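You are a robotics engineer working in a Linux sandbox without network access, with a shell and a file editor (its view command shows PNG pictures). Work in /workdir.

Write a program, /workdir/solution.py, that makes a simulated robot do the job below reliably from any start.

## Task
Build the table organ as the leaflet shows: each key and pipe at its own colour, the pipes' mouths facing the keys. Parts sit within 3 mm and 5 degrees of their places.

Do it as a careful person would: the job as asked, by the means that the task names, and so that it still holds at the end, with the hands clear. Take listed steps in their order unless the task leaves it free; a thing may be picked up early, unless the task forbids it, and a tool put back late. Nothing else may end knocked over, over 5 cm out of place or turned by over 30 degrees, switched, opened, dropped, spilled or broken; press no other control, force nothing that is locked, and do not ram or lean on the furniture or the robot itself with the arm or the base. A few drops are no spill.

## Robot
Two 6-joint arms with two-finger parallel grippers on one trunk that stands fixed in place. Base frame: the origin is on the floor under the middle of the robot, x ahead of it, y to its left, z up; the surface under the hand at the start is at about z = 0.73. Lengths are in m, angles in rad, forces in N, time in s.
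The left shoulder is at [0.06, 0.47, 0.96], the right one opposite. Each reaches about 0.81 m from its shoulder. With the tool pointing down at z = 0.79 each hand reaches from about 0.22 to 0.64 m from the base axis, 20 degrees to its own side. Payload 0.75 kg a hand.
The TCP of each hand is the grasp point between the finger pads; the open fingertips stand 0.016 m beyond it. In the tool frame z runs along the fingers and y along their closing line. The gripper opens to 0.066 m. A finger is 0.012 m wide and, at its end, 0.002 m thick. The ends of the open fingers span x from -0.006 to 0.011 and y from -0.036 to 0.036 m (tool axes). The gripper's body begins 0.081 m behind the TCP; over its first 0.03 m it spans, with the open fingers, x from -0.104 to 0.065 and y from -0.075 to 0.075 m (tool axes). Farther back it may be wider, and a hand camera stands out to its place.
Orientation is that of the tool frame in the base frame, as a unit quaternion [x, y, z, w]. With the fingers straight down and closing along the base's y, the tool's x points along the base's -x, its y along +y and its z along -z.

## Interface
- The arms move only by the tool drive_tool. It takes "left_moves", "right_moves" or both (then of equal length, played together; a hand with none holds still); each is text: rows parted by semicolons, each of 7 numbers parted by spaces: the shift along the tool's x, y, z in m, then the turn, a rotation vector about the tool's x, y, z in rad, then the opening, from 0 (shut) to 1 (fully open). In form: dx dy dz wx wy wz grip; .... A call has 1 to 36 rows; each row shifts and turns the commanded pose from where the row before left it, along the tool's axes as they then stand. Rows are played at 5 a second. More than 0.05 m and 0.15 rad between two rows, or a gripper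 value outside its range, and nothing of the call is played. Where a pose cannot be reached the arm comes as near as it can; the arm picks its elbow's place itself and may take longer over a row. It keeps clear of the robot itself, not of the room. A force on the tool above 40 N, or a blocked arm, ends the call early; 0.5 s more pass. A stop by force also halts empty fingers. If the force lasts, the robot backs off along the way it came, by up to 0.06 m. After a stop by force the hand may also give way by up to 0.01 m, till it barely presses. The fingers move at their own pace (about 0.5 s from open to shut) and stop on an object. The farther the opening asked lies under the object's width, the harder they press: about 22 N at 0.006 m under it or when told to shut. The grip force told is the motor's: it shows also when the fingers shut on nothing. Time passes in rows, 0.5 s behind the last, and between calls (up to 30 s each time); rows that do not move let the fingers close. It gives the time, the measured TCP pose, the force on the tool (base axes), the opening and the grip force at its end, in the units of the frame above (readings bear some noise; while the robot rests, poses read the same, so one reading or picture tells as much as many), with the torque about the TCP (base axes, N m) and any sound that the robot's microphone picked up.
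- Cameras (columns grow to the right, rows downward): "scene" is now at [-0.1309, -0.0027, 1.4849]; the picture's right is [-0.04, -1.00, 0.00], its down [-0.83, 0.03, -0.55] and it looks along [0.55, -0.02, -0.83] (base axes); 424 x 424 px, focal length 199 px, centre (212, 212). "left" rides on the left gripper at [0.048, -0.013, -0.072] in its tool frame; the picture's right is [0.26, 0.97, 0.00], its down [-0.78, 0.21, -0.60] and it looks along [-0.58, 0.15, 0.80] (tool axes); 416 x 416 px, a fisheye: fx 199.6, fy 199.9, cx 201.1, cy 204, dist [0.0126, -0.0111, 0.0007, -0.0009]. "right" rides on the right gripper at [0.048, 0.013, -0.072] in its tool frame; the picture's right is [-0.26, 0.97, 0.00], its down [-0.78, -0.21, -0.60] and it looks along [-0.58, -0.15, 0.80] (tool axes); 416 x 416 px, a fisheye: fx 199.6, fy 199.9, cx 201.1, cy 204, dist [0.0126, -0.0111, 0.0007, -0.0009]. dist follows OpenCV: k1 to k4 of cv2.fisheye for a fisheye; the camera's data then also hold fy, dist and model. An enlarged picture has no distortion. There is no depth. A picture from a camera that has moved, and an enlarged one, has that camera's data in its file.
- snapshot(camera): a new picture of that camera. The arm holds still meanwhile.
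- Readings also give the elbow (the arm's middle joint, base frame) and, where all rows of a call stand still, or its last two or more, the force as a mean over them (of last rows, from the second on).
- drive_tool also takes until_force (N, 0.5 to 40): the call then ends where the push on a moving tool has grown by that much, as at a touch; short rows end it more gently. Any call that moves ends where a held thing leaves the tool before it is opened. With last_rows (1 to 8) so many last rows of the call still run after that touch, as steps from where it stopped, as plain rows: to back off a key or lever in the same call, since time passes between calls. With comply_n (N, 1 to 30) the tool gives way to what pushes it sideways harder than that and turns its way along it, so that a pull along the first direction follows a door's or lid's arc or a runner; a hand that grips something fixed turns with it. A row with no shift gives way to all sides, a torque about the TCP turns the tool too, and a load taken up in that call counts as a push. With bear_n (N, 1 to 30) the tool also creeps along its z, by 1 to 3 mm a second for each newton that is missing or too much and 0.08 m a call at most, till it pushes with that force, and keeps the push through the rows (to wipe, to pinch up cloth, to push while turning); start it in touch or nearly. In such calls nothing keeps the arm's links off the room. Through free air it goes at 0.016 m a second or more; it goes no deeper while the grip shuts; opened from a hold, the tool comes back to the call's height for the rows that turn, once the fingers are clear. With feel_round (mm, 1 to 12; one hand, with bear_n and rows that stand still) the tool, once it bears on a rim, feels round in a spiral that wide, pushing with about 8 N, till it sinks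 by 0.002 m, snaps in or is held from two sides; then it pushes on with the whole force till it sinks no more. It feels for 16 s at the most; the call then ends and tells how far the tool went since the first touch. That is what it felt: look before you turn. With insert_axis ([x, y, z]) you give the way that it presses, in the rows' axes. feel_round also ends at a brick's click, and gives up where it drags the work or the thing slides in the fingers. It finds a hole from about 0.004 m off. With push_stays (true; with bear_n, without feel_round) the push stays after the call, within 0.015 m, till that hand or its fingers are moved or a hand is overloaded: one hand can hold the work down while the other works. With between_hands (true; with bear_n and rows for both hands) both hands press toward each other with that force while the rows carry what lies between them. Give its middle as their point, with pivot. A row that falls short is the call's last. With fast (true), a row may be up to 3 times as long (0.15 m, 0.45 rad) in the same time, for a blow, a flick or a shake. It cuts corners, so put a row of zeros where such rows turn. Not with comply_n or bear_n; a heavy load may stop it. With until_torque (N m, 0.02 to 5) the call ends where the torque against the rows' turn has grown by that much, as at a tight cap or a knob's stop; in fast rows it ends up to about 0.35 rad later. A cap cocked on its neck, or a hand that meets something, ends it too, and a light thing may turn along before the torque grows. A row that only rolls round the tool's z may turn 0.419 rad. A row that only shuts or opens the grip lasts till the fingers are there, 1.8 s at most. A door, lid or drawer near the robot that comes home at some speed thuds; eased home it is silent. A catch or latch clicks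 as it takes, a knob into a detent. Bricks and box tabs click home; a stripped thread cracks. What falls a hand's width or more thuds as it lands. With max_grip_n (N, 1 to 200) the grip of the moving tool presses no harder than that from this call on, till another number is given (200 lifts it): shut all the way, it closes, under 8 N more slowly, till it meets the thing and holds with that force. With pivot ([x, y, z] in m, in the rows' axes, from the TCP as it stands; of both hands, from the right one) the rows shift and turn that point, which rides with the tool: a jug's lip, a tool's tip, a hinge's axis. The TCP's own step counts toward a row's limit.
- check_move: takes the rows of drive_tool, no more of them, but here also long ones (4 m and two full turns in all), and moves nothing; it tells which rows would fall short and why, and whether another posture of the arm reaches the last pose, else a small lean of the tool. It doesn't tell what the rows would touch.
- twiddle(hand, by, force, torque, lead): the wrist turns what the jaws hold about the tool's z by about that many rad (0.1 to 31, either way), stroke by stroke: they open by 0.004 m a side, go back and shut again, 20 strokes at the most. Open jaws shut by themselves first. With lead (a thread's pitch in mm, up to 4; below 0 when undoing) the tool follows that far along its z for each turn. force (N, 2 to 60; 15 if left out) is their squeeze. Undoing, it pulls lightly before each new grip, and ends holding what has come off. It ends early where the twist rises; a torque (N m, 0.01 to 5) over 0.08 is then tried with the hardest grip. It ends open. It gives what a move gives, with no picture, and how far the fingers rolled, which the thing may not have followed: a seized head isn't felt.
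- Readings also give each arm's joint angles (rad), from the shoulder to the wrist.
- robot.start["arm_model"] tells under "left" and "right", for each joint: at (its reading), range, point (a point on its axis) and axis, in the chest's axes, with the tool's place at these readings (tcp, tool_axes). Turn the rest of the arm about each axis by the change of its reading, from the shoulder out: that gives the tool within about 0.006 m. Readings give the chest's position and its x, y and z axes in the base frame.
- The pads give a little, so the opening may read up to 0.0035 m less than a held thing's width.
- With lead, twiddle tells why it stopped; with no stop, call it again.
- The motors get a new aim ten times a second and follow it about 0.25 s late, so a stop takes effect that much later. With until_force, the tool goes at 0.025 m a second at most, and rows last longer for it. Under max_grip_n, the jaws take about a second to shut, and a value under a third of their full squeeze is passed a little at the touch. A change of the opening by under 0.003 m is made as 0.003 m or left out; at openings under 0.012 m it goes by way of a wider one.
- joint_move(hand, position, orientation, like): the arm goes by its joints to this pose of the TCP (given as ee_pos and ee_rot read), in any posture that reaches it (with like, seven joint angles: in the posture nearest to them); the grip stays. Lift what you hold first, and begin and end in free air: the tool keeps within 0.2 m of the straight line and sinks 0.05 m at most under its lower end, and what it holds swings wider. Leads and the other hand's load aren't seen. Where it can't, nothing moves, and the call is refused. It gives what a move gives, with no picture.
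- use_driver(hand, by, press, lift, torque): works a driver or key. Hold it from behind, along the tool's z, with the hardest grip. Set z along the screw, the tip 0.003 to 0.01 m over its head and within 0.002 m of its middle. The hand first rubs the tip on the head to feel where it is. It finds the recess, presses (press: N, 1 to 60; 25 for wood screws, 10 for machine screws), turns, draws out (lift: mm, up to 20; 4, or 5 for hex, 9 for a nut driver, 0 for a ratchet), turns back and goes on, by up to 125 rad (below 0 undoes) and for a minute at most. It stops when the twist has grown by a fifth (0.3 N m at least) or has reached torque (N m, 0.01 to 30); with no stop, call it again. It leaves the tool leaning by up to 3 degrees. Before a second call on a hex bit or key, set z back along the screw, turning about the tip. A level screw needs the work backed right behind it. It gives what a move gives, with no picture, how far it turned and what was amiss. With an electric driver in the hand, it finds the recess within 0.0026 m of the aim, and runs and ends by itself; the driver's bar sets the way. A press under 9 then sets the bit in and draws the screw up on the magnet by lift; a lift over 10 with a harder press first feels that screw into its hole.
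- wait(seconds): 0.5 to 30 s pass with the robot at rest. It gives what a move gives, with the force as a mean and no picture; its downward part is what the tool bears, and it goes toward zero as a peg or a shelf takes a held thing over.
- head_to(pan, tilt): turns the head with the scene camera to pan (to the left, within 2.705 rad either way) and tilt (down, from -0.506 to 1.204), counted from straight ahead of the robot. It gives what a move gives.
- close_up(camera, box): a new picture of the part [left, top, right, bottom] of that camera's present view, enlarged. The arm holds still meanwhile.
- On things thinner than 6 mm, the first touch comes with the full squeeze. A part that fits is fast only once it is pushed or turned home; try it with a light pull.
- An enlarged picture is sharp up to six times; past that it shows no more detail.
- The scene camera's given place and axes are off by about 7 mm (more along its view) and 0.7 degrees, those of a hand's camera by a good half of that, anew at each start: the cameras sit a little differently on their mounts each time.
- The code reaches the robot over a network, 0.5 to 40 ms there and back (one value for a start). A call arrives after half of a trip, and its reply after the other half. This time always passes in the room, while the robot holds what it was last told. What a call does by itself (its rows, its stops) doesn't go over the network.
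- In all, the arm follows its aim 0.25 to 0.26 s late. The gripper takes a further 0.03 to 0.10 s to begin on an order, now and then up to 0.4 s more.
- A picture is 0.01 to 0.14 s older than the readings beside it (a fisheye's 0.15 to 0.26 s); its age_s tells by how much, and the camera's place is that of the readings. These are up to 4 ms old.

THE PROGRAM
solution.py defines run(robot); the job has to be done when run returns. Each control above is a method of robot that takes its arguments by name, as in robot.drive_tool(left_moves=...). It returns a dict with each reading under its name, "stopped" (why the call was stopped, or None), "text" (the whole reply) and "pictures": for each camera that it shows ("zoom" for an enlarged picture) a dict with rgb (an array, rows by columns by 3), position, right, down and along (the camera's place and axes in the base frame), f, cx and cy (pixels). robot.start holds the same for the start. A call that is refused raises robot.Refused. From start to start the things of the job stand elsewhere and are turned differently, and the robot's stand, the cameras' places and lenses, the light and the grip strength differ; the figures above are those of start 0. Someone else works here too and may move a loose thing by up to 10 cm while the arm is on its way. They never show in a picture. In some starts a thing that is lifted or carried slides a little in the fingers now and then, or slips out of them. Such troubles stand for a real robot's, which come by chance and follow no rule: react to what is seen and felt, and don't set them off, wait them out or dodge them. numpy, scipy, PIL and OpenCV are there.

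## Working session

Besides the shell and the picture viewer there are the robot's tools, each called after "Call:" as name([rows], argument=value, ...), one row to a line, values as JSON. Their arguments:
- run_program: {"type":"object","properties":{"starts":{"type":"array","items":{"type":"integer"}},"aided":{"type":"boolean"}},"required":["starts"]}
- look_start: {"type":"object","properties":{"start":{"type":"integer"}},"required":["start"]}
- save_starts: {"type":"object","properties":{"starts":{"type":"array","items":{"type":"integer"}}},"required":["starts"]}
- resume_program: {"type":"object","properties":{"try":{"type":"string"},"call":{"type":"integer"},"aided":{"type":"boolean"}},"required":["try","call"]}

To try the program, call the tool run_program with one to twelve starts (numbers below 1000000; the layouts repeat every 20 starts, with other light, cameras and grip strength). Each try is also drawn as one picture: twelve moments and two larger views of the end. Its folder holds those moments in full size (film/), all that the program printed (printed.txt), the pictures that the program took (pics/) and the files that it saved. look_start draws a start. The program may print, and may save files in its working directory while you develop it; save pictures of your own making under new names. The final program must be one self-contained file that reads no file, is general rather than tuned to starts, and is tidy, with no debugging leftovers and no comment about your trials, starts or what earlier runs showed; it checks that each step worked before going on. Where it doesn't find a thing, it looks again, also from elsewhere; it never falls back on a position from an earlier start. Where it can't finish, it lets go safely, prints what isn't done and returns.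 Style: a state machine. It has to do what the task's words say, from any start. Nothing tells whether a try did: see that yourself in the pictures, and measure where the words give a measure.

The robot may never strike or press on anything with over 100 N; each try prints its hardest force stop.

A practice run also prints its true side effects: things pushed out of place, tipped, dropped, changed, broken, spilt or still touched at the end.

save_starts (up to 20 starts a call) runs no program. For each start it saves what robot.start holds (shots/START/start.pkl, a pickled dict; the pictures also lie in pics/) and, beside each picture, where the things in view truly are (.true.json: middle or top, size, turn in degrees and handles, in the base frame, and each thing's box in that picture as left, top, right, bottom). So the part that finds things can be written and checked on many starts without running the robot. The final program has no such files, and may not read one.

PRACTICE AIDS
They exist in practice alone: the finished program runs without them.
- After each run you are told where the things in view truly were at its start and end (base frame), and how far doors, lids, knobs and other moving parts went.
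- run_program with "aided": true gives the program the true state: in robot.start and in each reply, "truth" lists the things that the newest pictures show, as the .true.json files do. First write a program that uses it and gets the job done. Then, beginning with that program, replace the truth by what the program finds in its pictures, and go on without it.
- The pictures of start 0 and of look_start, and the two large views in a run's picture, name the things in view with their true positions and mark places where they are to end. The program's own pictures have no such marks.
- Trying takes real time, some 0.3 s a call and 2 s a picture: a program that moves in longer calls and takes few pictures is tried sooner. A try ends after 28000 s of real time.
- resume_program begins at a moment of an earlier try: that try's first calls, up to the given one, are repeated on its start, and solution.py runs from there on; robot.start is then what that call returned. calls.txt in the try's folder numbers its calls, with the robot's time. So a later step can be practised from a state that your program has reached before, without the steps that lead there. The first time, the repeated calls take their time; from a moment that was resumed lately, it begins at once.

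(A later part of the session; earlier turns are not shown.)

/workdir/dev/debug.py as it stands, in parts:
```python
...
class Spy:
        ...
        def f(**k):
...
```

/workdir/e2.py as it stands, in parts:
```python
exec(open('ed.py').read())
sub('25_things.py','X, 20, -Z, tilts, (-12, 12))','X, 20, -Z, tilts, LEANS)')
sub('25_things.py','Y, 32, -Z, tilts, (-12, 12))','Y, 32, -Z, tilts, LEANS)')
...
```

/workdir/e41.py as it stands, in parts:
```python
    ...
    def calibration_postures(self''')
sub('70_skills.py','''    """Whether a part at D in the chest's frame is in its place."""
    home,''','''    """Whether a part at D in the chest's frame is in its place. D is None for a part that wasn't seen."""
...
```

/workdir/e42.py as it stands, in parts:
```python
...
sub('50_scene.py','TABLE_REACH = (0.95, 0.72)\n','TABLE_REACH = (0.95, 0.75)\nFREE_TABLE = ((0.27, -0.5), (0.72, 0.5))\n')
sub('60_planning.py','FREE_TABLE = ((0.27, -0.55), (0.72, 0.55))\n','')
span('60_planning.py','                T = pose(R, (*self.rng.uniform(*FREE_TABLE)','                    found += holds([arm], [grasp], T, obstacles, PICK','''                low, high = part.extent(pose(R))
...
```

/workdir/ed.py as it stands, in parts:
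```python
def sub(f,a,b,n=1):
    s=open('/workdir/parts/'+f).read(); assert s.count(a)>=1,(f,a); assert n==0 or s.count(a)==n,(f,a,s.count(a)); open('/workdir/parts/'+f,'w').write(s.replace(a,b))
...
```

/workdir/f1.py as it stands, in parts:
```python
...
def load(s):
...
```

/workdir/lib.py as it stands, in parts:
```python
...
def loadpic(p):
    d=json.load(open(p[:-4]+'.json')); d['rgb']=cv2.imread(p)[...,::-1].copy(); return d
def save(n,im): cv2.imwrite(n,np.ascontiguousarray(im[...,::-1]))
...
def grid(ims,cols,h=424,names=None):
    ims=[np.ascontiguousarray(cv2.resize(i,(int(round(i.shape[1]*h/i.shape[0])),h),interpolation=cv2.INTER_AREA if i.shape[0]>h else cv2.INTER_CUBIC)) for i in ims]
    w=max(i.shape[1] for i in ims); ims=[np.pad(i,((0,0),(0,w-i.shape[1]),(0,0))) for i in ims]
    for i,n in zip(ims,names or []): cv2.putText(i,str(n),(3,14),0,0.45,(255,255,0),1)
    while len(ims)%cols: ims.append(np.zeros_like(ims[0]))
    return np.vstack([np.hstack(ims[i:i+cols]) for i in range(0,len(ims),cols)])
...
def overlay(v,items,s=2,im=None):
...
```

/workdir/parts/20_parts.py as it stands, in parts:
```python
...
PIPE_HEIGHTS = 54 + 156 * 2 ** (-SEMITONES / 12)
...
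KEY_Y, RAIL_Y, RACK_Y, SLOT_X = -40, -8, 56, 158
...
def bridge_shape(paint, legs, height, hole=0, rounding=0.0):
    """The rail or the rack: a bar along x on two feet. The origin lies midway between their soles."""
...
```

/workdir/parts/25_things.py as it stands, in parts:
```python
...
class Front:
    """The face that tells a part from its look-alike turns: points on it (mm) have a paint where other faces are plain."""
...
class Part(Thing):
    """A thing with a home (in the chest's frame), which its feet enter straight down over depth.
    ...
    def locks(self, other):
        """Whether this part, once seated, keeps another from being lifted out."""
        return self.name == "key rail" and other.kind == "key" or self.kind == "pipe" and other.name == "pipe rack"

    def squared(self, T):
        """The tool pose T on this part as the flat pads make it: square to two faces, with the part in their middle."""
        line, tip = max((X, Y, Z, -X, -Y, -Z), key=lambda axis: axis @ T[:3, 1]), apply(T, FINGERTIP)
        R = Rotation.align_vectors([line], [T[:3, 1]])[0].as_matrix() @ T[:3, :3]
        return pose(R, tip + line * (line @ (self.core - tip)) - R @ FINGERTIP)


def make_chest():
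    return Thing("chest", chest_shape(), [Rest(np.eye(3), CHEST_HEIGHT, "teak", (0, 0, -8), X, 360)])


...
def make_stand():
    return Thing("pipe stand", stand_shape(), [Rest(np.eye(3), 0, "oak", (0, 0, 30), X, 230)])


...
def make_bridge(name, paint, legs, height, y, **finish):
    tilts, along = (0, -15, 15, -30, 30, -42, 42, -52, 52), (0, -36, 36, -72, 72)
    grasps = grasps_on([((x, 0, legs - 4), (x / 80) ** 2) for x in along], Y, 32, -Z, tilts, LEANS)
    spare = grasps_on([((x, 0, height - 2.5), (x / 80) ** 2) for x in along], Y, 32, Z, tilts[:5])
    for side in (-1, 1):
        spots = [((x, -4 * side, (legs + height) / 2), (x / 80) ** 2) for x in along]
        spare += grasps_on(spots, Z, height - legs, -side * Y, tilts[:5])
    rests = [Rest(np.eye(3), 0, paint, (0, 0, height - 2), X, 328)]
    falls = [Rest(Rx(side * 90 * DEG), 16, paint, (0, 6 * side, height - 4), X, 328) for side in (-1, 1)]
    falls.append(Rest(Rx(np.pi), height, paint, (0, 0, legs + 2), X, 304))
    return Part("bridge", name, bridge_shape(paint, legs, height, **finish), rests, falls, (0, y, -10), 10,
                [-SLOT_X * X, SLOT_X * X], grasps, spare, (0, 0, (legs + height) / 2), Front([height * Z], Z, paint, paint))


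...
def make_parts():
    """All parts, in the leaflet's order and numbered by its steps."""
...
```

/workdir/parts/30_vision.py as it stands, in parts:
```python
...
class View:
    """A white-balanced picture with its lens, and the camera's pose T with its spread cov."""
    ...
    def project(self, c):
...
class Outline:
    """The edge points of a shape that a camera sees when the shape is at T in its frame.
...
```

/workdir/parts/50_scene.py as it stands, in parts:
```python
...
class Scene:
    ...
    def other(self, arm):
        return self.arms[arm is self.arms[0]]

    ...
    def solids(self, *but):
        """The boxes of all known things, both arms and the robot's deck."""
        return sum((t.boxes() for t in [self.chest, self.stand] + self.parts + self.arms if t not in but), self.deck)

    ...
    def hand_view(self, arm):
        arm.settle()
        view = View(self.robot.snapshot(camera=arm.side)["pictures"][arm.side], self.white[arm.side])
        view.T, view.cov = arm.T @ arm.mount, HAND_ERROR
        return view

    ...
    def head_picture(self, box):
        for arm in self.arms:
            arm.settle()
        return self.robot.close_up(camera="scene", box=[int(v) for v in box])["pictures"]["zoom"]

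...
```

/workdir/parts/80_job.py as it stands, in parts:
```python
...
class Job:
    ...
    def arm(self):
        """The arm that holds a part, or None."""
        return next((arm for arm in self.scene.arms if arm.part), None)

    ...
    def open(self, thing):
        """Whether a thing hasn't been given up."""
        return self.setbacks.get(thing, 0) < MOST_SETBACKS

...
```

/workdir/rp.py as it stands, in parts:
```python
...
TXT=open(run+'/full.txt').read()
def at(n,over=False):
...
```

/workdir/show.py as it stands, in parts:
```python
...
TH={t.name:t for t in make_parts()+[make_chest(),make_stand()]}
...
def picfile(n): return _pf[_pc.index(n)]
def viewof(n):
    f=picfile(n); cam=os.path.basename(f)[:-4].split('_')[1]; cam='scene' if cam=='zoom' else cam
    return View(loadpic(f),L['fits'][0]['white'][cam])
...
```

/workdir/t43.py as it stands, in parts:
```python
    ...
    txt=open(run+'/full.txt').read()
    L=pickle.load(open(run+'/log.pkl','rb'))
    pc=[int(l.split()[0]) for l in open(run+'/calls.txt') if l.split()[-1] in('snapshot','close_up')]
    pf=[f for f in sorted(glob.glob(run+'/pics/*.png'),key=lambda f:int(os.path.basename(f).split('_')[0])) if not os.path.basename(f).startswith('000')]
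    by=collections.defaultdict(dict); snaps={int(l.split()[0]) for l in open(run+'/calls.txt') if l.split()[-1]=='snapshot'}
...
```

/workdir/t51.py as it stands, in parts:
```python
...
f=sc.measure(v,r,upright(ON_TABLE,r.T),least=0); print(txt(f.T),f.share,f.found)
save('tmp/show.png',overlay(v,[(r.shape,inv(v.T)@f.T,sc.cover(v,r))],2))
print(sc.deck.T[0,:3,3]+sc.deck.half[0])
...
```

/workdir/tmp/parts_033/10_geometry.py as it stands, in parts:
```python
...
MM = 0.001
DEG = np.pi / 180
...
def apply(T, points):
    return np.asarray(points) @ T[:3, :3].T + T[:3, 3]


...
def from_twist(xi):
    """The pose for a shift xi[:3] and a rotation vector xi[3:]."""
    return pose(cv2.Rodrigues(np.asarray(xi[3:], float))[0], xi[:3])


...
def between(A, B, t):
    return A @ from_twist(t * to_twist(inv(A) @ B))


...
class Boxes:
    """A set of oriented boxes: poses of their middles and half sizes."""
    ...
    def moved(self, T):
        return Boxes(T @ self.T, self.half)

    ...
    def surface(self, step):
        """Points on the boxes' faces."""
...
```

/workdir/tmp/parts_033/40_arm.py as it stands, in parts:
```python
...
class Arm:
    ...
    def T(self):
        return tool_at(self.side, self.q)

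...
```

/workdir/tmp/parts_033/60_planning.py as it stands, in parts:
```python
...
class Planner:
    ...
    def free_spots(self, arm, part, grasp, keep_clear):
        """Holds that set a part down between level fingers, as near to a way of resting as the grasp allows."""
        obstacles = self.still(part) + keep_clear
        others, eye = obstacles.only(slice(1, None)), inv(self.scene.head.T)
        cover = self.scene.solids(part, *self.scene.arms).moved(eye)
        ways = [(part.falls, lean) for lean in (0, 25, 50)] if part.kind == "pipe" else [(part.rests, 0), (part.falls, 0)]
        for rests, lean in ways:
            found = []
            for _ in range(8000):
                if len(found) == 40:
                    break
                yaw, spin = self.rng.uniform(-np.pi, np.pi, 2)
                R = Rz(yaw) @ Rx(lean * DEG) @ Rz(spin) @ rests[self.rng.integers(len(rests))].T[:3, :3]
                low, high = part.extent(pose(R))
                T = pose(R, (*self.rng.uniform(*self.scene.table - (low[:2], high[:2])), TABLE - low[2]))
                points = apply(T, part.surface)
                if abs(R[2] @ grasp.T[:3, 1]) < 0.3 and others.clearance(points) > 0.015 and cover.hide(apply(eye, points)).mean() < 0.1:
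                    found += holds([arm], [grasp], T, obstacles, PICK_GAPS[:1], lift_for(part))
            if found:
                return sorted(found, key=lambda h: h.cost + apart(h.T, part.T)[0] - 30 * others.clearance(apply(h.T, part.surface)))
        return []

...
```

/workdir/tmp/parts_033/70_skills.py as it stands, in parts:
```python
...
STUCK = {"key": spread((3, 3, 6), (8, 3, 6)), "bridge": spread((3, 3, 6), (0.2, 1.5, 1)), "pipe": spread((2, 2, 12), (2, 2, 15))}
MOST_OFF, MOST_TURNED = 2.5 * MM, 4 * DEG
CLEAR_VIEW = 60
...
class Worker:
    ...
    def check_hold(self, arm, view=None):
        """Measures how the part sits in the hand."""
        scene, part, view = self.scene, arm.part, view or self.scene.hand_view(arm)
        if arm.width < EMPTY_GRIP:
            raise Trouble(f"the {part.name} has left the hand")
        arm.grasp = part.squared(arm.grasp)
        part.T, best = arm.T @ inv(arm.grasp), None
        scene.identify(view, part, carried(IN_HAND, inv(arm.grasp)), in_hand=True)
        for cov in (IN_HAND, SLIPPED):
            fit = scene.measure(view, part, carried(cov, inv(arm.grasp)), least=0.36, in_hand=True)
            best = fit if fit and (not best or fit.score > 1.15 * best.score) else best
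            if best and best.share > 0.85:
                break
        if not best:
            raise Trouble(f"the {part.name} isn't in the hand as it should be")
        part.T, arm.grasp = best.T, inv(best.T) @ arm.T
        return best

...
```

```bash
cd /workdir && cat > e3.py <<'E'
exec(open('ed.py').read())
sub('70_skills.py','''        arm.grasp = part.squared(arm.grasp)
''','''        arm.grasp = between(arm.grasp, part.squared(arm.grasp), 0.5 if arm.planned.leans else 1)
''')
sub('60_planning.py','abs(R[2] @ grasp.T[:3, 1]) < 0.3 and','abs(R[2] @ line) < 0.3 and')
sub('60_planning.py','''        cover = self.scene.solids(part, *self.scene.arms).moved(eye)
''','''        cover, line = self.scene.solids(part, *self.scene.arms).moved(eye), part.squared(grasp.T)[:3, 1]
''')
E
python e3.py; grep -n -E "key rail|near" runs/033_start160/full.txt | cut -c1-160 | sed -n 1,30p; echo; grep -n -E "key rail|near" runs/033_start180/full.txt | cut -c1-160 | sed -n 1,22p
```

```text
120:[696 660s] key rail: right tip[36.  0. 24.] z[-0.3  0.  -1. ] x[-1.   0.   0.3] q[1.1 0.6 1.7 0.2 0.6 2.5] gap16 cost0.18
129:   onchest 744 key rail [-0.4  0.1 -0.2 -0.1  0.  -0.1] 0.75/156 0.67/140 
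130:   onchest 750 key rail [-0.4  0.1 -0.2  0.   0.   0. ] 0.82/153 0.83/155 
145:   onchest 827 key rail [-0.3 -0.  -0.2  0.   0.  -0. ] 0.86/160 0.87/161 
196:   onchest 1187 key rail [-0.3 -0.  -0.2  0.   0.   0. ] 0.83/104 0.81/102 
208:   onchest 1225 key rail [-0.2 -0.  -0.2  0.  -0.   0. ] 0.81/103 0.81/103 
245:   nofit 1405 key rail 0.56 39
246:   nofit 1405 key rail 0.57 39
247:   onchest 1405 key rail None 0.56/39 0.57/39 BAD
256:  near 1413 key rail facing 0.76
257:   onchest 1413 key rail None 0.38/6 0.41/7 BAD
258:Setback: the key rail doesn't sit right.
259:   nofit 1421 key rail 0.38 56
260:   nofit 1421 key rail 0.49 70
261:  found 1421 key rail [502. -25. 785.] [-91. -16.   1.] 0.85 [0.]
263:   nofit 1424 key rail 0.38 52
264:   nofit 1424 key rail 0.45 81
265:Setback: no hand can reach the key rail.
266:   nofit 1427 key rail 0.49 85
267:   nofit 1427 key rail 0.47 76
268:survey [1427] missing ['key rail'] chest [496.77 -25.63] 87.4
269:   nofit 1435 key rail 0.36 25
270:   nofit 1435 key rail 0.47 36
271:   nofit 1442 key rail 0.48 45
272:   nofit 1442 key rail 0.47 44
273:  found 1442 key rail [505. -27. 785.] [88. -0. -0.] 0.92 [0.]
275:Setback: no hand can reach the key rail.
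276:   nofit 1452 key rail 0.48 64
277:survey [1452] missing ['key rail'] chest [496.76 -25.62] 87.4
278:   nofit 1460 key rail 0.36 34

107:[584 536s] key rail: right tip[-36.   0.  24.] z[ 0.3  0.  -1. ] x[1.  0.  0.3] q[1.1 0.6 1.7 0.2 0.6 2.5] gap16 cost0.17
114:   onchest 627 key rail [ 3.6 -1.1  4.4  0.  -0.5 -0.1] 0.66/137 0.94/193 BAD
115:   onchest 633 key rail [-0.1 -0.1 -0.1 -0.   0.   0. ] 0.92/214 0.94/216 
116:   onchest 634 key rail [-0.1 -0.1 -0.1 -0.   0.   0. ] 0.91/210 0.91/211 
127:   onchest 693 key rail [-0.1 -0.  -0.1 -0.   0.   0. ] 0.87/202 0.89/204 
174:   onchest 1043 key rail [-0.   0.  -0.1 -0.   0.   0. ] 0.76/113 0.77/114 
235:   nofit 1355 key rail 0.55 46
236:   nofit 1355 key rail 0.53 44
237:   onchest 1355 key rail None 0.55/46 0.53/44 BAD
246:  near 1362 key rail facing 0.76
247:   onchest 1362 key rail None 0.22/4 0.44/7 BAD
248:Setback: the key rail doesn't sit right.
249:   nofit 1372 key rail 0.37 57
250:   nofit 1372 key rail 0.43 67
251:  found 1372 key rail [505. -25. 784.] [-90. -16.   2.] 0.83 [0.]
253:   nofit 1375 key rail 0.46 71
254:   nofit 1375 key rail 0.41 47
255:   nofit 1375 key rail 0.37 57
257:   nofit 1375 key rail 0.42 76
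258:Setback: no hand can reach the key rail.
259:   nofit 1378 key rail 0.46 72
260:   nofit 1378 key rail 0.31 44
```

```bash
cd /workdir && cat > t52.py <<'E'
# t52.py RUN.START name n,n : overlay of the last fit of a thing
exec(open('rp.py').read())
ims=[];nm=[]
for n in map(int,ARG[3].split(',')):
    v=viewof(n); f=[f for f in L['fits'] if f['pic']==n and f['name']==ARG[2].replace('_',' ')][-2:][0]
    ims.append(overlay(v,[(TH[f['name']].shape,f['T'],Boxes(*f['cover']))],750/v.image.shape[0])); nm.append('%d %.2f/%d'%(n,f['share'],f['found']))
save('tmp/show.png',grid(ims,2,750,nm))
E
python t52.py 33.160 key_rail 1405,1413
```

```text
(no output)
```

View /workdir/tmp/show.png

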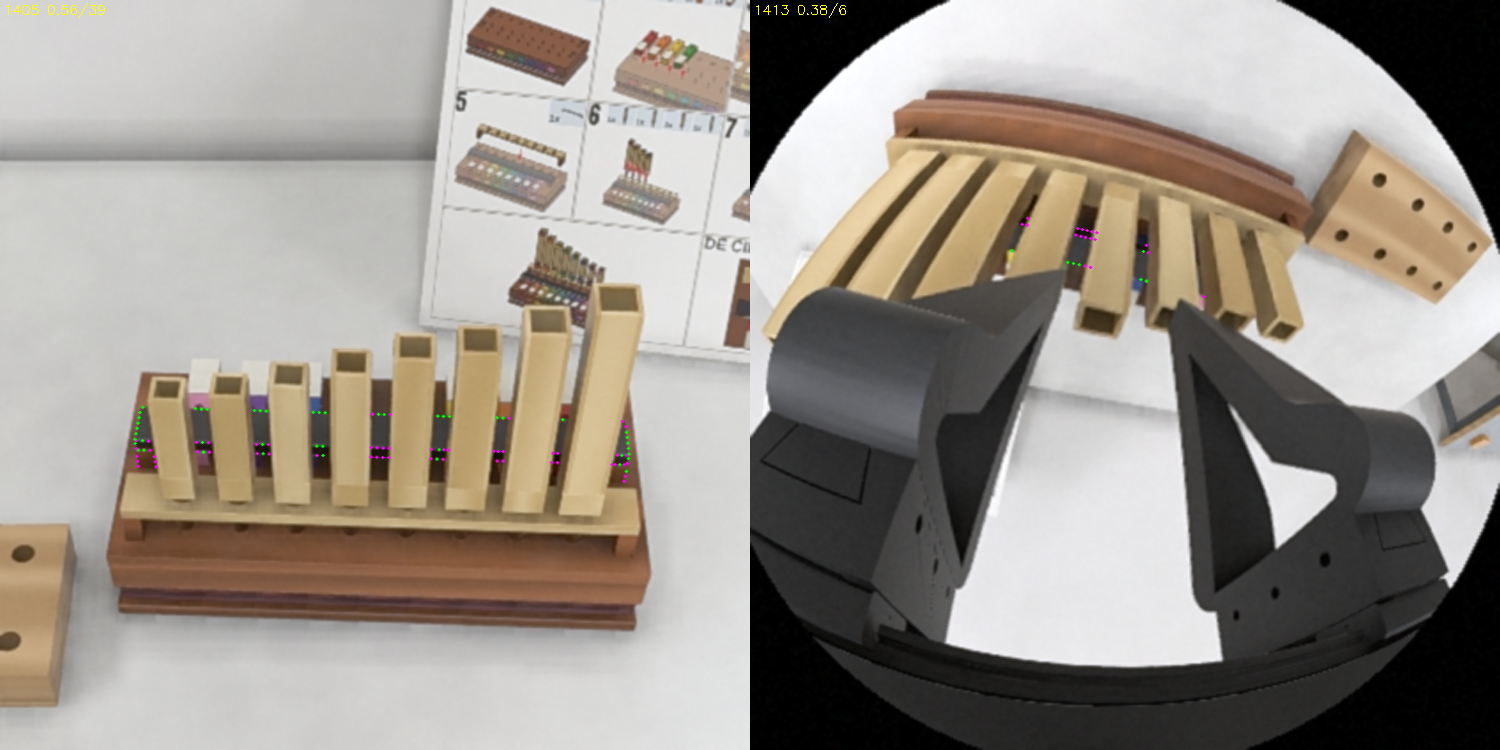

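```bash
cd /workdir && cat > t53.py <<'E'
exec(open('rp.py').read())
out=[]
for m in re.finditer(r'onchest (\d+) (\w+ \w+) (.*)',TXT):
    n=int(m[1]); 
    if 'zoom' not in picfile(n): continue
    F=[f for f in L['fits'] if f['pic']==n and f['name']==m[2]]
    if len(F)<2: continue
    f=F[-2]; v=viewof(n); c=[(l.inner!=l.outer).sum() for l in (Outline(v,TH[m[2]].shape,f['T0'],cv) for cv in (Boxes(*f['cover']),Boxes()))]
    print(ARG[1],n,m[2].replace(' ','_'),'%.2f'%(c[0]/c[1]),c[0],'%.2f'%max(g['share'] for g in F[-2:]),'BAD' if 'BAD' in m[3] else 'ok')
E
for d in runs/033_* runs/032_start{120,129,134,138}; do s=${d#*start}; r=${d:6:2}; python t53.py $r.$s; done > tmp/hid.txt; python - <<'E'
import numpy as np
R=[l.split() for l in open('/workdir/tmp/hid.txt')]
for k in ('_key','rail','rack','_pipe'):
    r=[x for x in R if x[2].endswith(k)]; a=np.array([[float(v) for v in x[3:6]] for x in r])
    print(k,len(r),'ratio',np.percentile(a[:,0],[0,2,10,50,90]).round(2),'share',np.percentile(a[:,2],[0,2,10,50]).round(2))
    print('   ',[' '.join(x) for x in sorted(r,key=lambda x:float(x[5]))[:5]])
    print('   ',[' '.join(x) for x in sorted(r,key=lambda x:float(x[3]))[:5]])
E
```

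```text
_key 215 ratio [0.65 0.66 0.68 0.9  1.  ] share [0.77 0.8  0.83 0.95]
    ['32.120 277 red_key 0.90 43 0.77 ok', '33.160 693 purple_key 0.90 47 0.79 ok', '33.180 263 green_key 0.92 58 0.79 ok', '32.120 591 purple_key 0.90 47 0.79 ok', '33.160 693 red_key 0.90 44 0.80 ok']
    ['33.174 485 orange_key 0.65 48 0.98 ok', '33.174 762 orange_key 0.65 48 0.98 ok', '33.174 485 red_key 0.66 49 0.86 ok', '33.174 485 yellow_key 0.66 50 0.98 ok', '33.174 762 red_key 0.66 49 0.86 ok']
rail 83 ratio [0.33 0.34 0.8  0.91 0.94] share [0.55 0.57 0.83 0.89]
    ['33.180 1355 key_rail 0.33 84 0.55 BAD', '32.120 1274 key_rail 0.33 74 0.56 BAD', '33.160 1405 key_rail 0.34 70 0.57 BAD', '33.180 1043 key_rail 0.60 150 0.77 ok', '32.120 1082 key_rail 0.59 133 0.80 ok']
    ['33.180 1355 key_rail 0.33 84 0.55 BAD', '32.120 1274 key_rail 0.33 74 0.56 BAD', '33.160 1405 key_rail 0.34 70 0.57 BAD', '32.120 1082 key_rail 0.59 133 0.80 ok', '33.180 1043 key_rail 0.60 150 0.77 ok']
rack 16 ratio [0.92 0.92 0.93 0.94 0.95] share [0.98 0.98 0.98 0.99]
    ['33.177 913 pipe_rack 0.94 289 0.98 ok', '33.189 699 pipe_rack 0.95 276 0.98 ok', '33.160 827 pipe_rack 0.94 360 0.99 ok', '33.163 864 pipe_rack 0.95 280 0.99 ok', '33.167 748 pipe_rack 0.95 279 0.99 ok']
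    ['32.134 936 pipe_rack 0.92 219 0.99 ok', '33.174 881 pipe_rack 0.93 217 0.99 ok', '33.180 693 pipe_rack 0.93 359 0.99 ok', '32.120 727 pipe_rack 0.93 360 1.00 ok', '33.160 827 pipe_rack 0.94 360 0.99 ok']
_pipe 343 ratio [0.32 0.43 0.51 0.88 0.96] share [0.62 0.68 0.76 0.9 ]
    ['33.189 993 green_pipe 0.58 67 0.62 BAD', '33.189 1563 teal_pipe 0.51 54 0.64 BAD', '32.129 1402 yellow_pipe 0.58 69 0.66 ok', '33.163 1486 green_pipe 0.96 126 0.67 ok', '32.129 977 green_pipe 0.67 74 0.67 BAD']
    ['32.129 1836 teal_pipe 0.32 33 1.00 ok', '32.129 1837 teal_pipe 0.32 33 1.00 ok', '33.169 999 yellow_pipe 0.33 39 0.91 ok', '33.169 1568 yellow_pipe 0.33 39 0.93 ok', '32.129 1837 yellow_pipe 0.33 39 0.82 BAD']
```

```bash
cd /workdir && cat > e4.py <<'E'
exec(open('ed.py').read())
sub('25_things.py','self.kind == "pipe" and other.name == "pipe rack"','self.kind == "pipe" and other.kind == "bridge"')
sub('25_things.py','keeps another from being lifted out','keeps the hands from lifting another out')
sub('25_things.py','''    return Part("bridge", name, bridge_shape(paint, legs, height, **finish), rests, falls, (0, y, -10), 10,
                [-SLOT_X * X, SLOT_X * X], grasps, spare, (0, 0, (legs + height) / 2), Front([height * Z], Z, paint, paint))''','''    front = Front(product(range(-144, 145, 36), [0], [height]), Z, paint, paint)
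    return Part("bridge", name, bridge_shape(paint, legs, height, **finish), rests, falls, (0, y, -10), 10,
                [-SLOT_X * X, SLOT_X * X], grasps, spare, (0, 0, (legs + height) / 2), front)''')
E
python e4.py; grep -E "pipe|near" runs/033_start198/full.txt | grep -E "onchest|near|Setback|straight" | tail -22 | cut -c1-120; cat runs/033_start198/printed.txt | tail -5; ls runs/033_start198/film
```

```text
   onchest 1457 purple pipe [-1.3 -3.2 46.1 -2.  -1.9  0.4] 0.69/42 0.79/64 BAD
   onchest 1457 pink pipe [-0.1  0.1  0.3  0.  -0.5 -0.3] 0.83/68 0.84/68 
Setback: the red pipe doesn't sit right.
  straightened [1497] red pipe right tip[  0.   0. 193.] z[-0.6  0.  -0.8] x[ 0.8  0.  -0.6] q[ 0.8  0.7  0.9 -0.5  1.2 
   onchest 1499 red pipe [-1.3 -0.8 -2.1  1.9  1.  -1.3] 0.72/76 0.72/76 BAD
   onchest 1506 red pipe [ 0.  -0.1 -0.1  1.1  0.5 -1.3] 0.78/62 0.74/59 
   onchest 1507 red pipe [ 0.  -0.1 -0.1  1.1  0.5 -1.2] 0.78/62 0.74/60 
   onchest 1507 orange pipe [ 0.  -0.1  0.1  0.2 -0.2 -3. ] 0.77/60 0.78/65 
   onchest 1507 yellow pipe [ 0.  -0.1  0.1 -0.  -0.3  0.2] 0.81/54 0.73/55 
   onchest 1507 green pipe [ 0.  -0.   0.2  0.1 -0.5 -0.4] 0.75/50 0.83/49 
   onchest 1507 teal pipe [ 0.   0.  -0.3 -0.4  1.4 -0.8] 0.76/50 0.76/51 
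   onchest 1507 blue pipe [ 0.  -0.   0.2  0.1 -0.3 -0.5] 0.81/50 0.81/50 
   onchest 1507 purple pipe [-0.  -0.   0.2  0.2 -0.5 -0.9] 0.66/40 0.70/46 
   onchest 1507 pink pipe [-0.1  0.1  0.3  0.1 -0.5 -0.3] 0.88/72 0.88/71 
   onchest 1508 red pipe [ 0.  -0.1 -0.1  1.1  0.5 -1.3] 0.79/63 0.72/58 
   onchest 1508 orange pipe [ 0.  -0.1  0.1  0.2 -0.2 -3. ] 0.78/61 0.78/64 
   onchest 1508 yellow pipe [ 0.  -0.1  0.1 -0.  -0.3 -0.1] 0.81/54 0.73/55 
   onchest 1508 green pipe [ 0.  -0.   0.2  0.1 -0.5 -0.4] 0.75/51 0.78/53 
   onchest 1508 teal pipe [ 0.   0.  -0.3 -0.3  1.4 -0.8] 0.77/51 0.78/52 
   onchest 1508 blue pipe [-0.  -0.   0.1  0.  -0.3  0.7] 0.83/50 0.82/51 
   onchest 1508 purple pipe [-0.  -0.   0.2  0.2 -0.5 -0.8] 0.66/40 0.70/46 
   onchest 1508 pink pipe [-0.1  0.1  0.3  0.1 -0.5 -0.3] 0.88/72 0.89/72 
Setback: the yellow pipe doesn't sit right.
Setback: the yellow pipe has to be set in anew.
Setback: the blue pipe doesn't sit right.
Setback: the red pipe doesn't sit right.
The organ is built.
00_0s.png
01_34s.png
02_70s.png
03_186s.png
04_281s.png
05_390s.png
06_535s.png
07_735s.png
08_954s.png
09_1176s.png
10_1373s.png
11_1585s.png
```

```bash
cd /workdir && cat > t54.py <<'E'
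exec(open('lib.py').read())
import re
P={p.name:p for p in make_parts()}; allv=[]; S=[]
for f in sorted(glob.glob('runs/03[1-3]_*/full.txt')):
    t=open(f).read(); last={}
    for m in re.finditer(r'onchest (\d+) (\w+ pipe) \[(.*?)\]|straightened \[(\d+)\] (\w+ pipe)',t):
        if m[4]: S.append([f[5:-9],m[5],last.get(m[5]),None]); continue
        x=np.array(m[3].split(),float)*np.r_[[MM]*3,[DEG]*3]; c=P[m[2]].surface.mean(0); last[m[2]]=round(np.linalg.norm(apply(from_twist(x),c)-c)*1e3,1)
    allv+=list(last.values())
    for s in S:
        if s[3] is None: s[3]=last[s[1]]
print(np.histogram(allv,[0,.5,1,1.5,1.75,2,2.25,2.5,100])[0]); print([(s[0][:3]+s[0][9:],s[1][:-5],float(s[2] or 0),float(s[3])) for s in S]); print([round(p.surface.mean(0)[2]*1e3) for p in P.values() if p.kind=='pipe'],PIPE_HEIGHTS/2)
E
python t54.py
```

```text
[141 126   8   1   1   1   2   8]
[('031100', 'blue', 8.3, 16.2), ('031101', 'blue', 3.5, 0.4), ('031102', 'green', 3.1, 0.5), ('031113', 'yellow', 3.6, 0.4), ('031113', 'red', 3.2, 0.5), ('031114', 'orange', 2.9, 0.7), ('032104', 'green', 4.7, 0.1), ('032105', 'green', 3.0, 0.5), ('032106', 'green', 3.5, 0.5), ('032110', 'yellow', 2.8, 0.5), ('032129', 'green', 3.0, 2.5), ('032131', 'red', 3.2, 0.4), ('032138', 'red', 2.6, 1.0), ('032158', 'green', 3.5, 0.7), ('032158', 'red', 4.1, 0.9), ('033160', 'red', 3.5, 0.2), ('033167', 'orange', 3.2, 0.5), ('033167', 'red', 2.9, 0.2), ('033174', 'orange', 4.3, 0.5), ('033178', 'red', 3.9, 0.7), ('033189', 'orange', 3.2, 0.1), ('033198', 'blue', 3.6, 0.4), ('033198', 'red', 4.0, 2.2)]
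[100, 93, 86, 84, 78, 73, 70, 67] [105.          96.49010001  88.90864103  85.433976    79.05875431  73.37907749  68.31906068  66.        ]
```

```bash
cd /workdir && sed -i 's/MOST_OFF, MOST_TURNED = 2.5 \* MM/MOST_OFF, MOST_TURNED = 2 * MM/' parts/70_skills.py && grep -n -B8 -A12 "red key isn't where" runs/033_start163/full.txt | cut -c1-170 | head -70
```

```text
14-  closed [92] w19.0 off [-0.1 -0.9  0.3  0.2  0.7  0.1]
15-  STOPPED 93 drive_tool stopped in row 7 (right hand): the held thing left the tool; the commanded pose is now the measured one
16-Setback: the right arm was stopped: stopped in row 7 (right hand): the held thing left the tool; the commanded pose is now the measured one.
17-   nofit 102 red key 0.43 30
18-  found 102 red key [ 453. -292.  730.] [-92.   0.   0.] 0.85 [ 0.9   0.    0.   -0.86]
19-survey [102] missing [] chest [483.81  18.45] -90.5
20-[105 116s] red key: right tip[ 0. 32.  7.] z[ 0.  -0.4 -0.9] x[ 0.   0.9 -0.4] q[ 0.3  0.9  1.1  0.1  1.4 -2.8] gap16 cost0.41
21-   nofit 113 red key 0.41 37
22:Setback: the red key isn't where it was.
23-   nofit 122 red key 0.45 31
24-   nofit 122 red key 0.47 30
25-   nofit 122 red key 0.45 31
26-   nofit 122 red key 0.47 30
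27-   nofit 122 red key 0.47 21
28-   nofit 122 red key 0.31 20
29-   nofit 122 red key 0.49 23
30-   nofit 122 red key 0.44 31
31-   nofit 122 red key 0.43 23
32-   nofit 122 red key 0.46 26
33-   nofit 122 red key 0.38 21
34-  found 122 red key [ 480. -292.  734.] [80. 22.  6.] 0.59 [ 0.64  0.    0.   -0.93]
35-survey [122] missing [] chest [483.79  18.46] -90.5
36-[125 135s] red key: right tip[ 0. 32.  7.] z[ 0.  -0.6 -0.8] x[ 0.  -0.8  0.6] q[ 0.5  0.5  1.9 -0.3  0.6 -2.2] gap16 cost0.20
37-   nofit 136 red key 0.47 49
38-  found 137 red key [ 488. -294.  730.] [88.  0.  0.] 0.65 [ 0.56  0.    0.   -0.86]
39:Setback: the red key isn't where it was.
40-   nofit 147 red key 0.45 29
41-   nofit 147 red key 0.45 29
42-   nofit 147 red key 0.45 31
43-   nofit 147 red key 0.45 29
44-   nofit 147 red key 0.45 31
45-   nofit 147 red key 0.49 28
46-   nofit 147 red key 0.49 23
47-   nofit 147 red key 0.49 27
48-   nofit 147 red key 0.39 21
49-   nofit 147 red key 0.42 20
50-survey [147] missing ['red key'] chest [483.8   18.45] -90.5
51-   nofit 154 red key 0.44 23
--
79-   nofit 211 red key 0.33 32
80-   nofit 211 red key 0.33 32
81-   nofit 211 red key 0.32 31
82-   nofit 212 red key 0.34 33
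83-   nofit 212 red key 0.35 33
84-   nofit 212 red key 0.44 40
85-   nofit 212 red key 0.31 37
86-  found 212 red key [ 487. -294.  730.] [88.  0.  0.] 0.74 [ 0.82  0.    0.   -0.8 ]
87:Setback: the red key isn't where it was.
88-   nofit 220 red key 0.43 28
89-   nofit 220 red key 0.41 28
90-   nofit 220 red key 0.42 29
91-   nofit 220 red key 0.41 28
92-   nofit 220 red key 0.42 29
93-   nofit 220 red key 0.47 21
94-   nofit 220 red key 0.34 21
95-   nofit 220 red key 0.40 25
96-   nofit 220 red key 0.49 25
97-   nofit 220 red key 0.46 22
98-survey [220] missing ['red key'] chest [483.8   18.46] -90.4
99-   nofit 228 red key 0.43 22
```

```bash
cd /workdir && sed -n 51,135p runs/033_start163/full.txt | grep -v nofit | cut -c1-170; cat t42.py; python t42.py 33.163 102,113,136,212 'red key'
```

```text
  found 154 red key [ 458. -281.  740.] [ 90.   0. -90.] 0.71 [ 0.    0.   -0.52 -0.61]
looked [154] missing []
survey [166] missing [] chest [483.79  18.45] -90.5
  near 174 red key facing 0.71
  TWIN 174 red key [180.   0.   0.] [-0.52 -0.6  -0.61 -0.84]
  near 186 red key facing 0.71
  TWIN 186 red key [ -0. 180.   0.] [-0.6  -0.84 -1.   -1.37]
  near 195 red key facing 0.75
  TWIN 195 red key [   0. -180.   -0.] [-1.   -1.18 -1.37 -1.7 ]
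  near 206 red key facing 0.71
  TWIN 206 red key [ -0. 180.   0.] [-1.18 -1.47 -1.7  -2.02]
  examined red key [-1.18 -1.47 -1.7  -2.02]
[206 234s] red key: right tip[ 5. 32.  7.] z[1. 0. 0.] x[ 0. -1.  0.] q[ 0.4  0.7  1.6 -0.   0.8  0.4] gap16 cost0.00
  found 212 red key [ 487. -294.  730.] [88.  0.  0.] 0.74 [ 0.82  0.    0.   -0.8 ]
Setback: the red key isn't where it was.
survey [220] missing ['red key'] chest [483.8   18.46] -90.4
  TWIN 228 red key [   0. -180.   -0.] [ 0.99  0.    0.   -0.85]
  found 228 red key [ 460. -292.  731.] [-90.   0.   0.] 0.81 [ 0.99  0.    0.   -0.85]
looked [228] missing []
survey [240] missing [] chest [483.78  18.46] -90.4
[243 273s] red key: right tip[ 0. 32.  6.] z[ 0.  -0.2 -1. ] x[ 0.  -1.   0.2] q[0.4 0.8 1.4 0.1 1.1 0.3] gap16 cost1.43
  closed [257] w18.9 off [-0.   0.9  0.4  0.4  0.7 -0.1]
  next [260] right tip[-0. 32.  5.] z[-0.  -0.2 -1. ] x[-0.  -1.   0.2] q[ 1.2  0.7  1.7 -2.3  0.8 -1.9] gap14 cost0.36 | left tip[  0. -14.   8.] z[ 0.   0.7 -0.7] x[-0.
  REFUSED 280 joint_move it found no way there; nothing moved
  REFUSED 284 joint_move it found no way there; nothing moved
  closed [287] w19.3 off [-0.6 -0.4  0.2  0.5  0.1  0.5]
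  next [297] left tip[ -0. -14.   8.] z[-0.   0.7 -0.7] x[-0.   0.7  0.7] q[ 1.   0.5  1.9 -1.3  0.6 -1.1] gap9 cost0.54
   302 [ 0.1  0.2 32.4] [-0.   0.2 30.9] rot [-2.8 -0.   0.2] 0.82 0.83 0.96 0.00 
   307 [-1.  -1.5 20.1] [-1.  -1.5 20. ] rot [-0.1  0.5  0. ] 0.94 0.92 0.95 0.00 
   312 [ 0.4 -0.7 16.7] [ 0.5 -0.7 16.6] rot [-0.2 -0.2 -0.3] 0.94 0.89 0.92 0.00 
   316 [ 0.1  0.6 -1.1] [ 0.3  0.6 -1. ] rot [ 0.2 -0.3 -0.4] 0.95 0.99 1.00 0.00 
   onchest 320 red key [-0.6  0.2 -0.7 -0.1 -0.1 -0.7] 0.98/119 0.97/110 
[323 349s] orange key: right tip[ 0. 10.  7.] z[ 0.  -0.4 -0.9] x[ 0.  -0.9  0.4] q[ 0.4  0.6  1.9 -0.   1.1 -0.1] gap16 cost0.11
  closed [342] w18.9 off [ 0.1 -0.  -0.9 -0.   0.2  0. ]
  next [345] right tip[-0. 10.  7.] z[ 0.  -0.4 -0.9] x[-0.  -0.9  0.4] q[ 1.3  0.6  1.7 -2.   0.9 -1.9] gap14 cost0.34 | left tip[  0. -32.   7.] z[ 0.   0.6 -0.8] x[-0.
  closed [371] w19.2 off [-0.1 -0.8  0.6  0.2  0.4  0.1]
  next [381] left tip[ -0. -32.   6.] z[ 0.   0.6 -0.8] x[0.  0.8 0.6] q[ 1.   0.5  1.8 -0.9  0.7 -1.5] gap9 cost0.61
   387 [-1.2  0.3 34.5] [-1.   0.3 34.7] rot [ 0.4  0.8 -0.4] 0.71 0.71 0.99 0.00 
   391 [ 1.7 -1.4 21.8] [ 2.  -1.4 21.5] rot [-0.5  0.  -0.5] 0.75 0.75 0.98 0.00 
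   395 [-0.  -1.1 16.2] [-0.1 -1.1 16.1] rot [-0.2 -0.1  0. ] 0.73 0.72 0.99 0.00 
   400 [ 0.2 -0.2 17.4] [ 0.1 -0.2 17.6] rot [ 0.3 -0.2  0.3] 0.74 0.73 0.99 0.00 
   404 [-0.5 -0.3 -0.1] [-0.5 -0.3 -0.3] rot [-0.4  0.2 -0.1] 0.94 0.94 1.00 0.00 
   onchest 408 orange key [-0.4 -0.2 -0.5  0.1 -0.1 -0.1] 0.98/119 0.90/103 
[411 430s] yellow key: right tip[  0. -32.   7.] z[ 0.   0.6 -0.8] x[-0.   0.8  0.6] q[ 0.3  0.9  1.3 -0.5  1.4 -0.7] gap16 cost0.34
  closed [430] w19.2 off [-0.8  1.1  0.2  0.  -0.2 -0.5]
  next [433] right tip[  0. -33.   7.] z[ 0.   0.6 -0.8] x[0.  0.8 0.6] q[ 1.2  1.1  0.6 -0.6  1.2 -1.8] gap9 cost1.47
   441 [-0.5  1.3 35.5] [-0.3  1.3 35.7] rot [ 0.4  0.5 -0.3] 1.00 0.97 0.99 0.00 
import sys
sys.argv=[sys.argv[0]]+sys.argv[1:]
exec(open('show.py').read().split("if __name__")[0])
ims=[];names=[]
for n in map(int,sys.argv[2].split(',')):
    v=viewof(n); F=[f for f in L['fits'] if f['pic']==n and sys.argv[3] in f['name']]
    f=F[-1]; uv=v.project(apply(f['T'],TH[f['name']].surface)); c=uv.mean(0); r=max(30,np.abs(uv-c).max()*1.3)
    im=np.asarray(v.picture['rgb']); M=np.array([[250/r,0,250-c[0]*250/r],[0,250/r,250-c[1]*250/r]])
    ims.append(cv2.warpAffine(im,M,(500,500),flags=cv2.INTER_CUBIC)); names.append('%d '%n+' '.join('%.2f/%d'%(f['share'],f['found']) for f in F[:5]))
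save('tmp/show.png',grid(ims,3,500,names))
```

```bash
cd /workdir && cat > t55.py <<'E'
# t55.py RUN.START name n[o],... : crops with overlay of the best logged fit
exec(open('rp.py').read())
ims=[];names=[]
for a in ARG[3].split(','):
    n=int(a.rstrip('o')); v=at(n,a.endswith('o'))[1]; F=[f for f in L['fits'] if f['pic']==n and f['name']==ARG[2].replace('_',' ')]
    f=F[0] if len(ARG)>4 else max(F,key=lambda f:f['share']); sh=TH[f['name']]; uv=v.project(apply(f['T'],sh.surface)); c=uv.mean(0); r=max(30,np.abs(uv-c).max()*1.5)
    im=overlay(v,[(sh.shape,f['T'],Boxes(*f['cover']))],4); M=np.array([[250/r/4,0,250-c[0]*250/r],[0,250/r/4,250-c[1]*250/r]])
    ims.append(cv2.warpAffine(im,M,(500,500),flags=cv2.INTER_CUBIC)); names.append('%d %.2f/%d'%(n,f['share'],f['found']))
save('tmp/show.png',grid(ims,3,500,names))
E
python t55.py 33.163 red_key 102o,113,136,154,212,228
```

```text
(no output)
```

View /workdir/tmp/show.png

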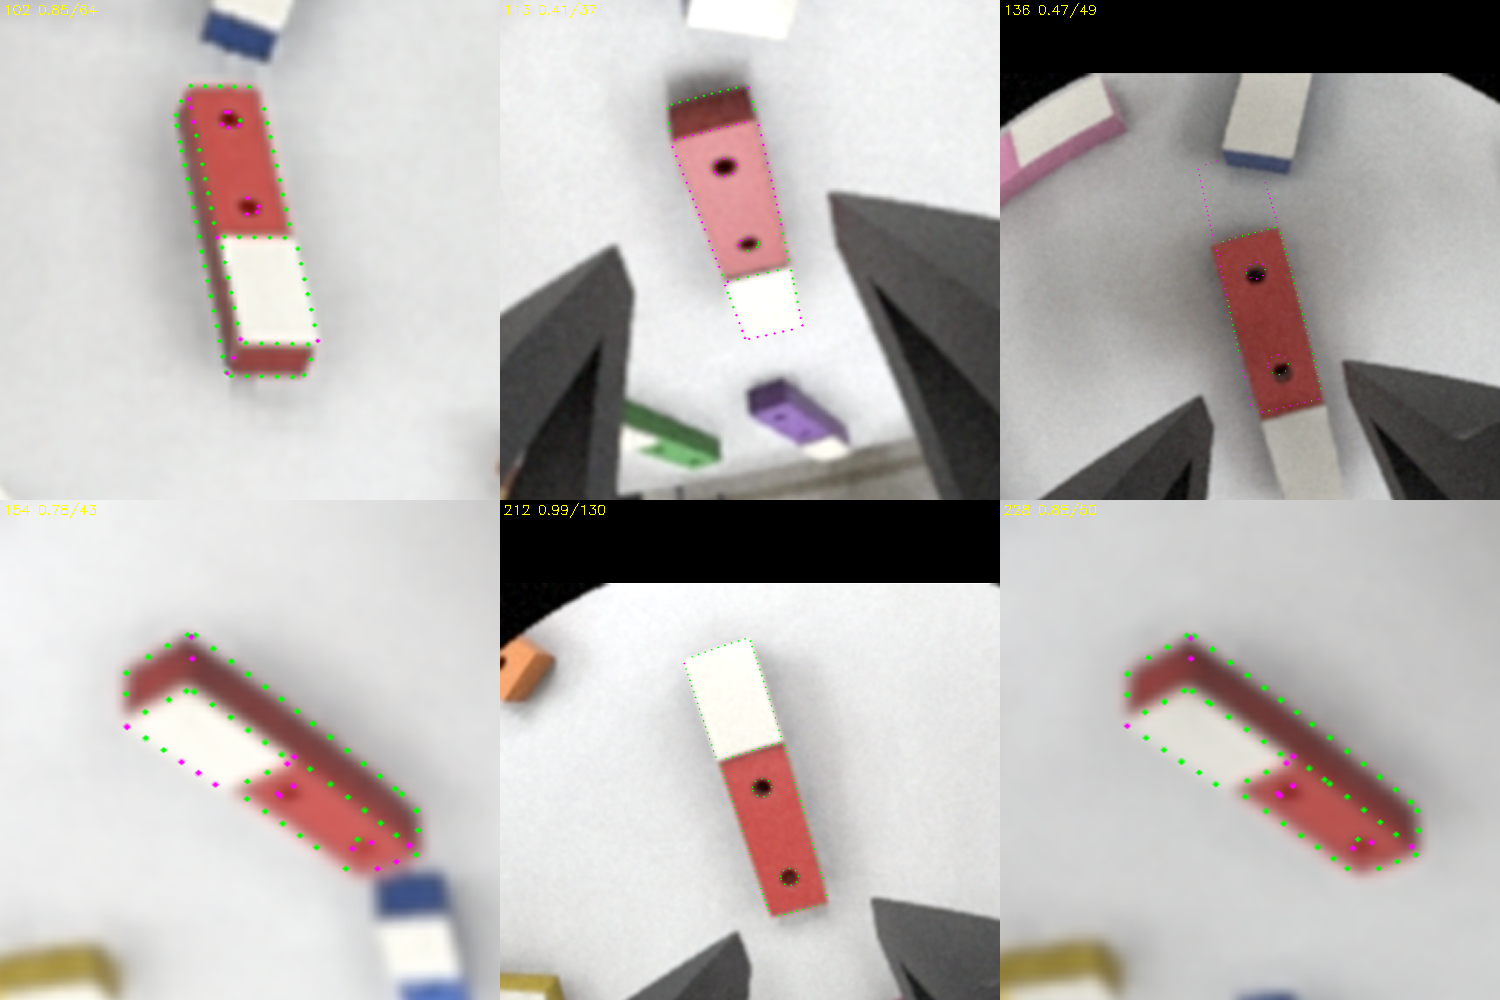

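```bash
cd /workdir && cat > t56.py <<'E'
# collects hand-camera fits with a low share -> tmp/low.pkl
exec(open('lib.py').read())
import os
out=[]; allf=[]
for run in sorted(glob.glob('runs/03[0-3]_*')):
    L=pickle.load(open(run+'/log.pkl','rb'))
    pc=[int(l.split()[0]) for l in open(run+'/calls.txt') if l.split()[-1] in('snapshot','close_up')]
    pf=[f for f in sorted(glob.glob(run+'/pics/*.png'),key=lambda f:int(os.path.basename(f).split('_')[0])) if not os.path.basename(f).startswith('000')]
    G={}
    for f in L['fits']: G.setdefault((f['pic'],f['name']),[]).append(f)
    for (n,name),F in G.items():
        file=pf[pc.index(n)]
        if len(F)>2 or np.linalg.norm(F[0]['T'][:3,3])>.45 and 'zoom' not in file: continue
        f=max(F,key=lambda f:f['share']); allf.append(dict(f,file=file,run=run[5:]))
pickle.dump(allf,open('tmp/allfits.pkl','wb'))
for k in ('key','rail','rack','pipe','chest'):
  for z in (0,1):
    s=np.array([f['share'] for f in allf if f['name'].endswith(k) and ('zoom' in f['file'])==z and f['found']>=15]); print(k,'head' if z else 'hand',len(s),np.histogram(s,[0,.3,.4,.5,.6,.7,.8,.9,1.01])[0])
E
python t56.py; cat > t57.py <<'E'
exec(open('lib.py').read())
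import os
A=pickle.load(open('tmp/allfits.pkl','rb')); TH={t.name:t for t in make_parts()+[make_chest(),make_stand()]}
def vw(f):
    cam=os.path.basename(f['file'])[:-4].split('_')[1]; return View(loadpic(f['file']),f['white']['scene' if cam=='zoom' else cam])
def crop(f,S=250):
    v=vw(f); sh=TH[f['name']]; uv=v.project(apply(f['T'],sh.surface)); uv=np.clip(uv,0,416); c=(uv.min(0)+uv.max(0))/2; r=max(30,np.abs(uv-c).max()*1.3); s=S/2/r
    im=overlay(v,[(sh.shape,f['T'],Boxes(*f['cover']))],s); M=np.array([[1,0,S/2-c[0]*s],[0,1,S/2-c[1]*s]])
    return cv2.warpAffine(im,M,(S,S))
if __name__=='__main__':
    F=[f for f in A if f['name'].endswith(sys.argv[1]) and 'zoom' not in f['file'] and f['found']>=15 and float(sys.argv[2])<f['share']<float(sys.argv[3])]
    seen=set(); F=[f for f in F if (f['run'],f['name']) not in seen and not seen.add((f['run'],f['name']))]; print(len(F)); F=F[::max(1,len(F)//24)][:24]
    save('tmp/show.png',grid([crop(f) for f in F],6,250,['%s.%s %d %.2f'%(f['run'][1:3],f['run'][9:],f['pic'],f['share']) for f in F]))
E
python t57.py key .3 .62
```

```text
key hand 3329 [   3    0    3   29   88  282  910 2014]
key head 4767 [   0    0    0    1   32  299 1271 3164]
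rail hand 558 [  1   0   1   1   2  10 162 381]
rail head 1105 [  1   2   6  11  21   4 131 929]
rack hand 602 [  1   0   2   4   6  10 124 455]
rack head 1008 [  0   0   1   1  56  13  16 921]
pipe hand 5151 [   2    2    7   10   68  532 2405 2125]
pipe head 10002 [   0    0    4   39  374 3005 5774  806]
chest hand 5436 [   0    0    3    8   70  206  966 4183]
chest head 5892 [   0    0    3   15   36   51  305 5482]
38
```

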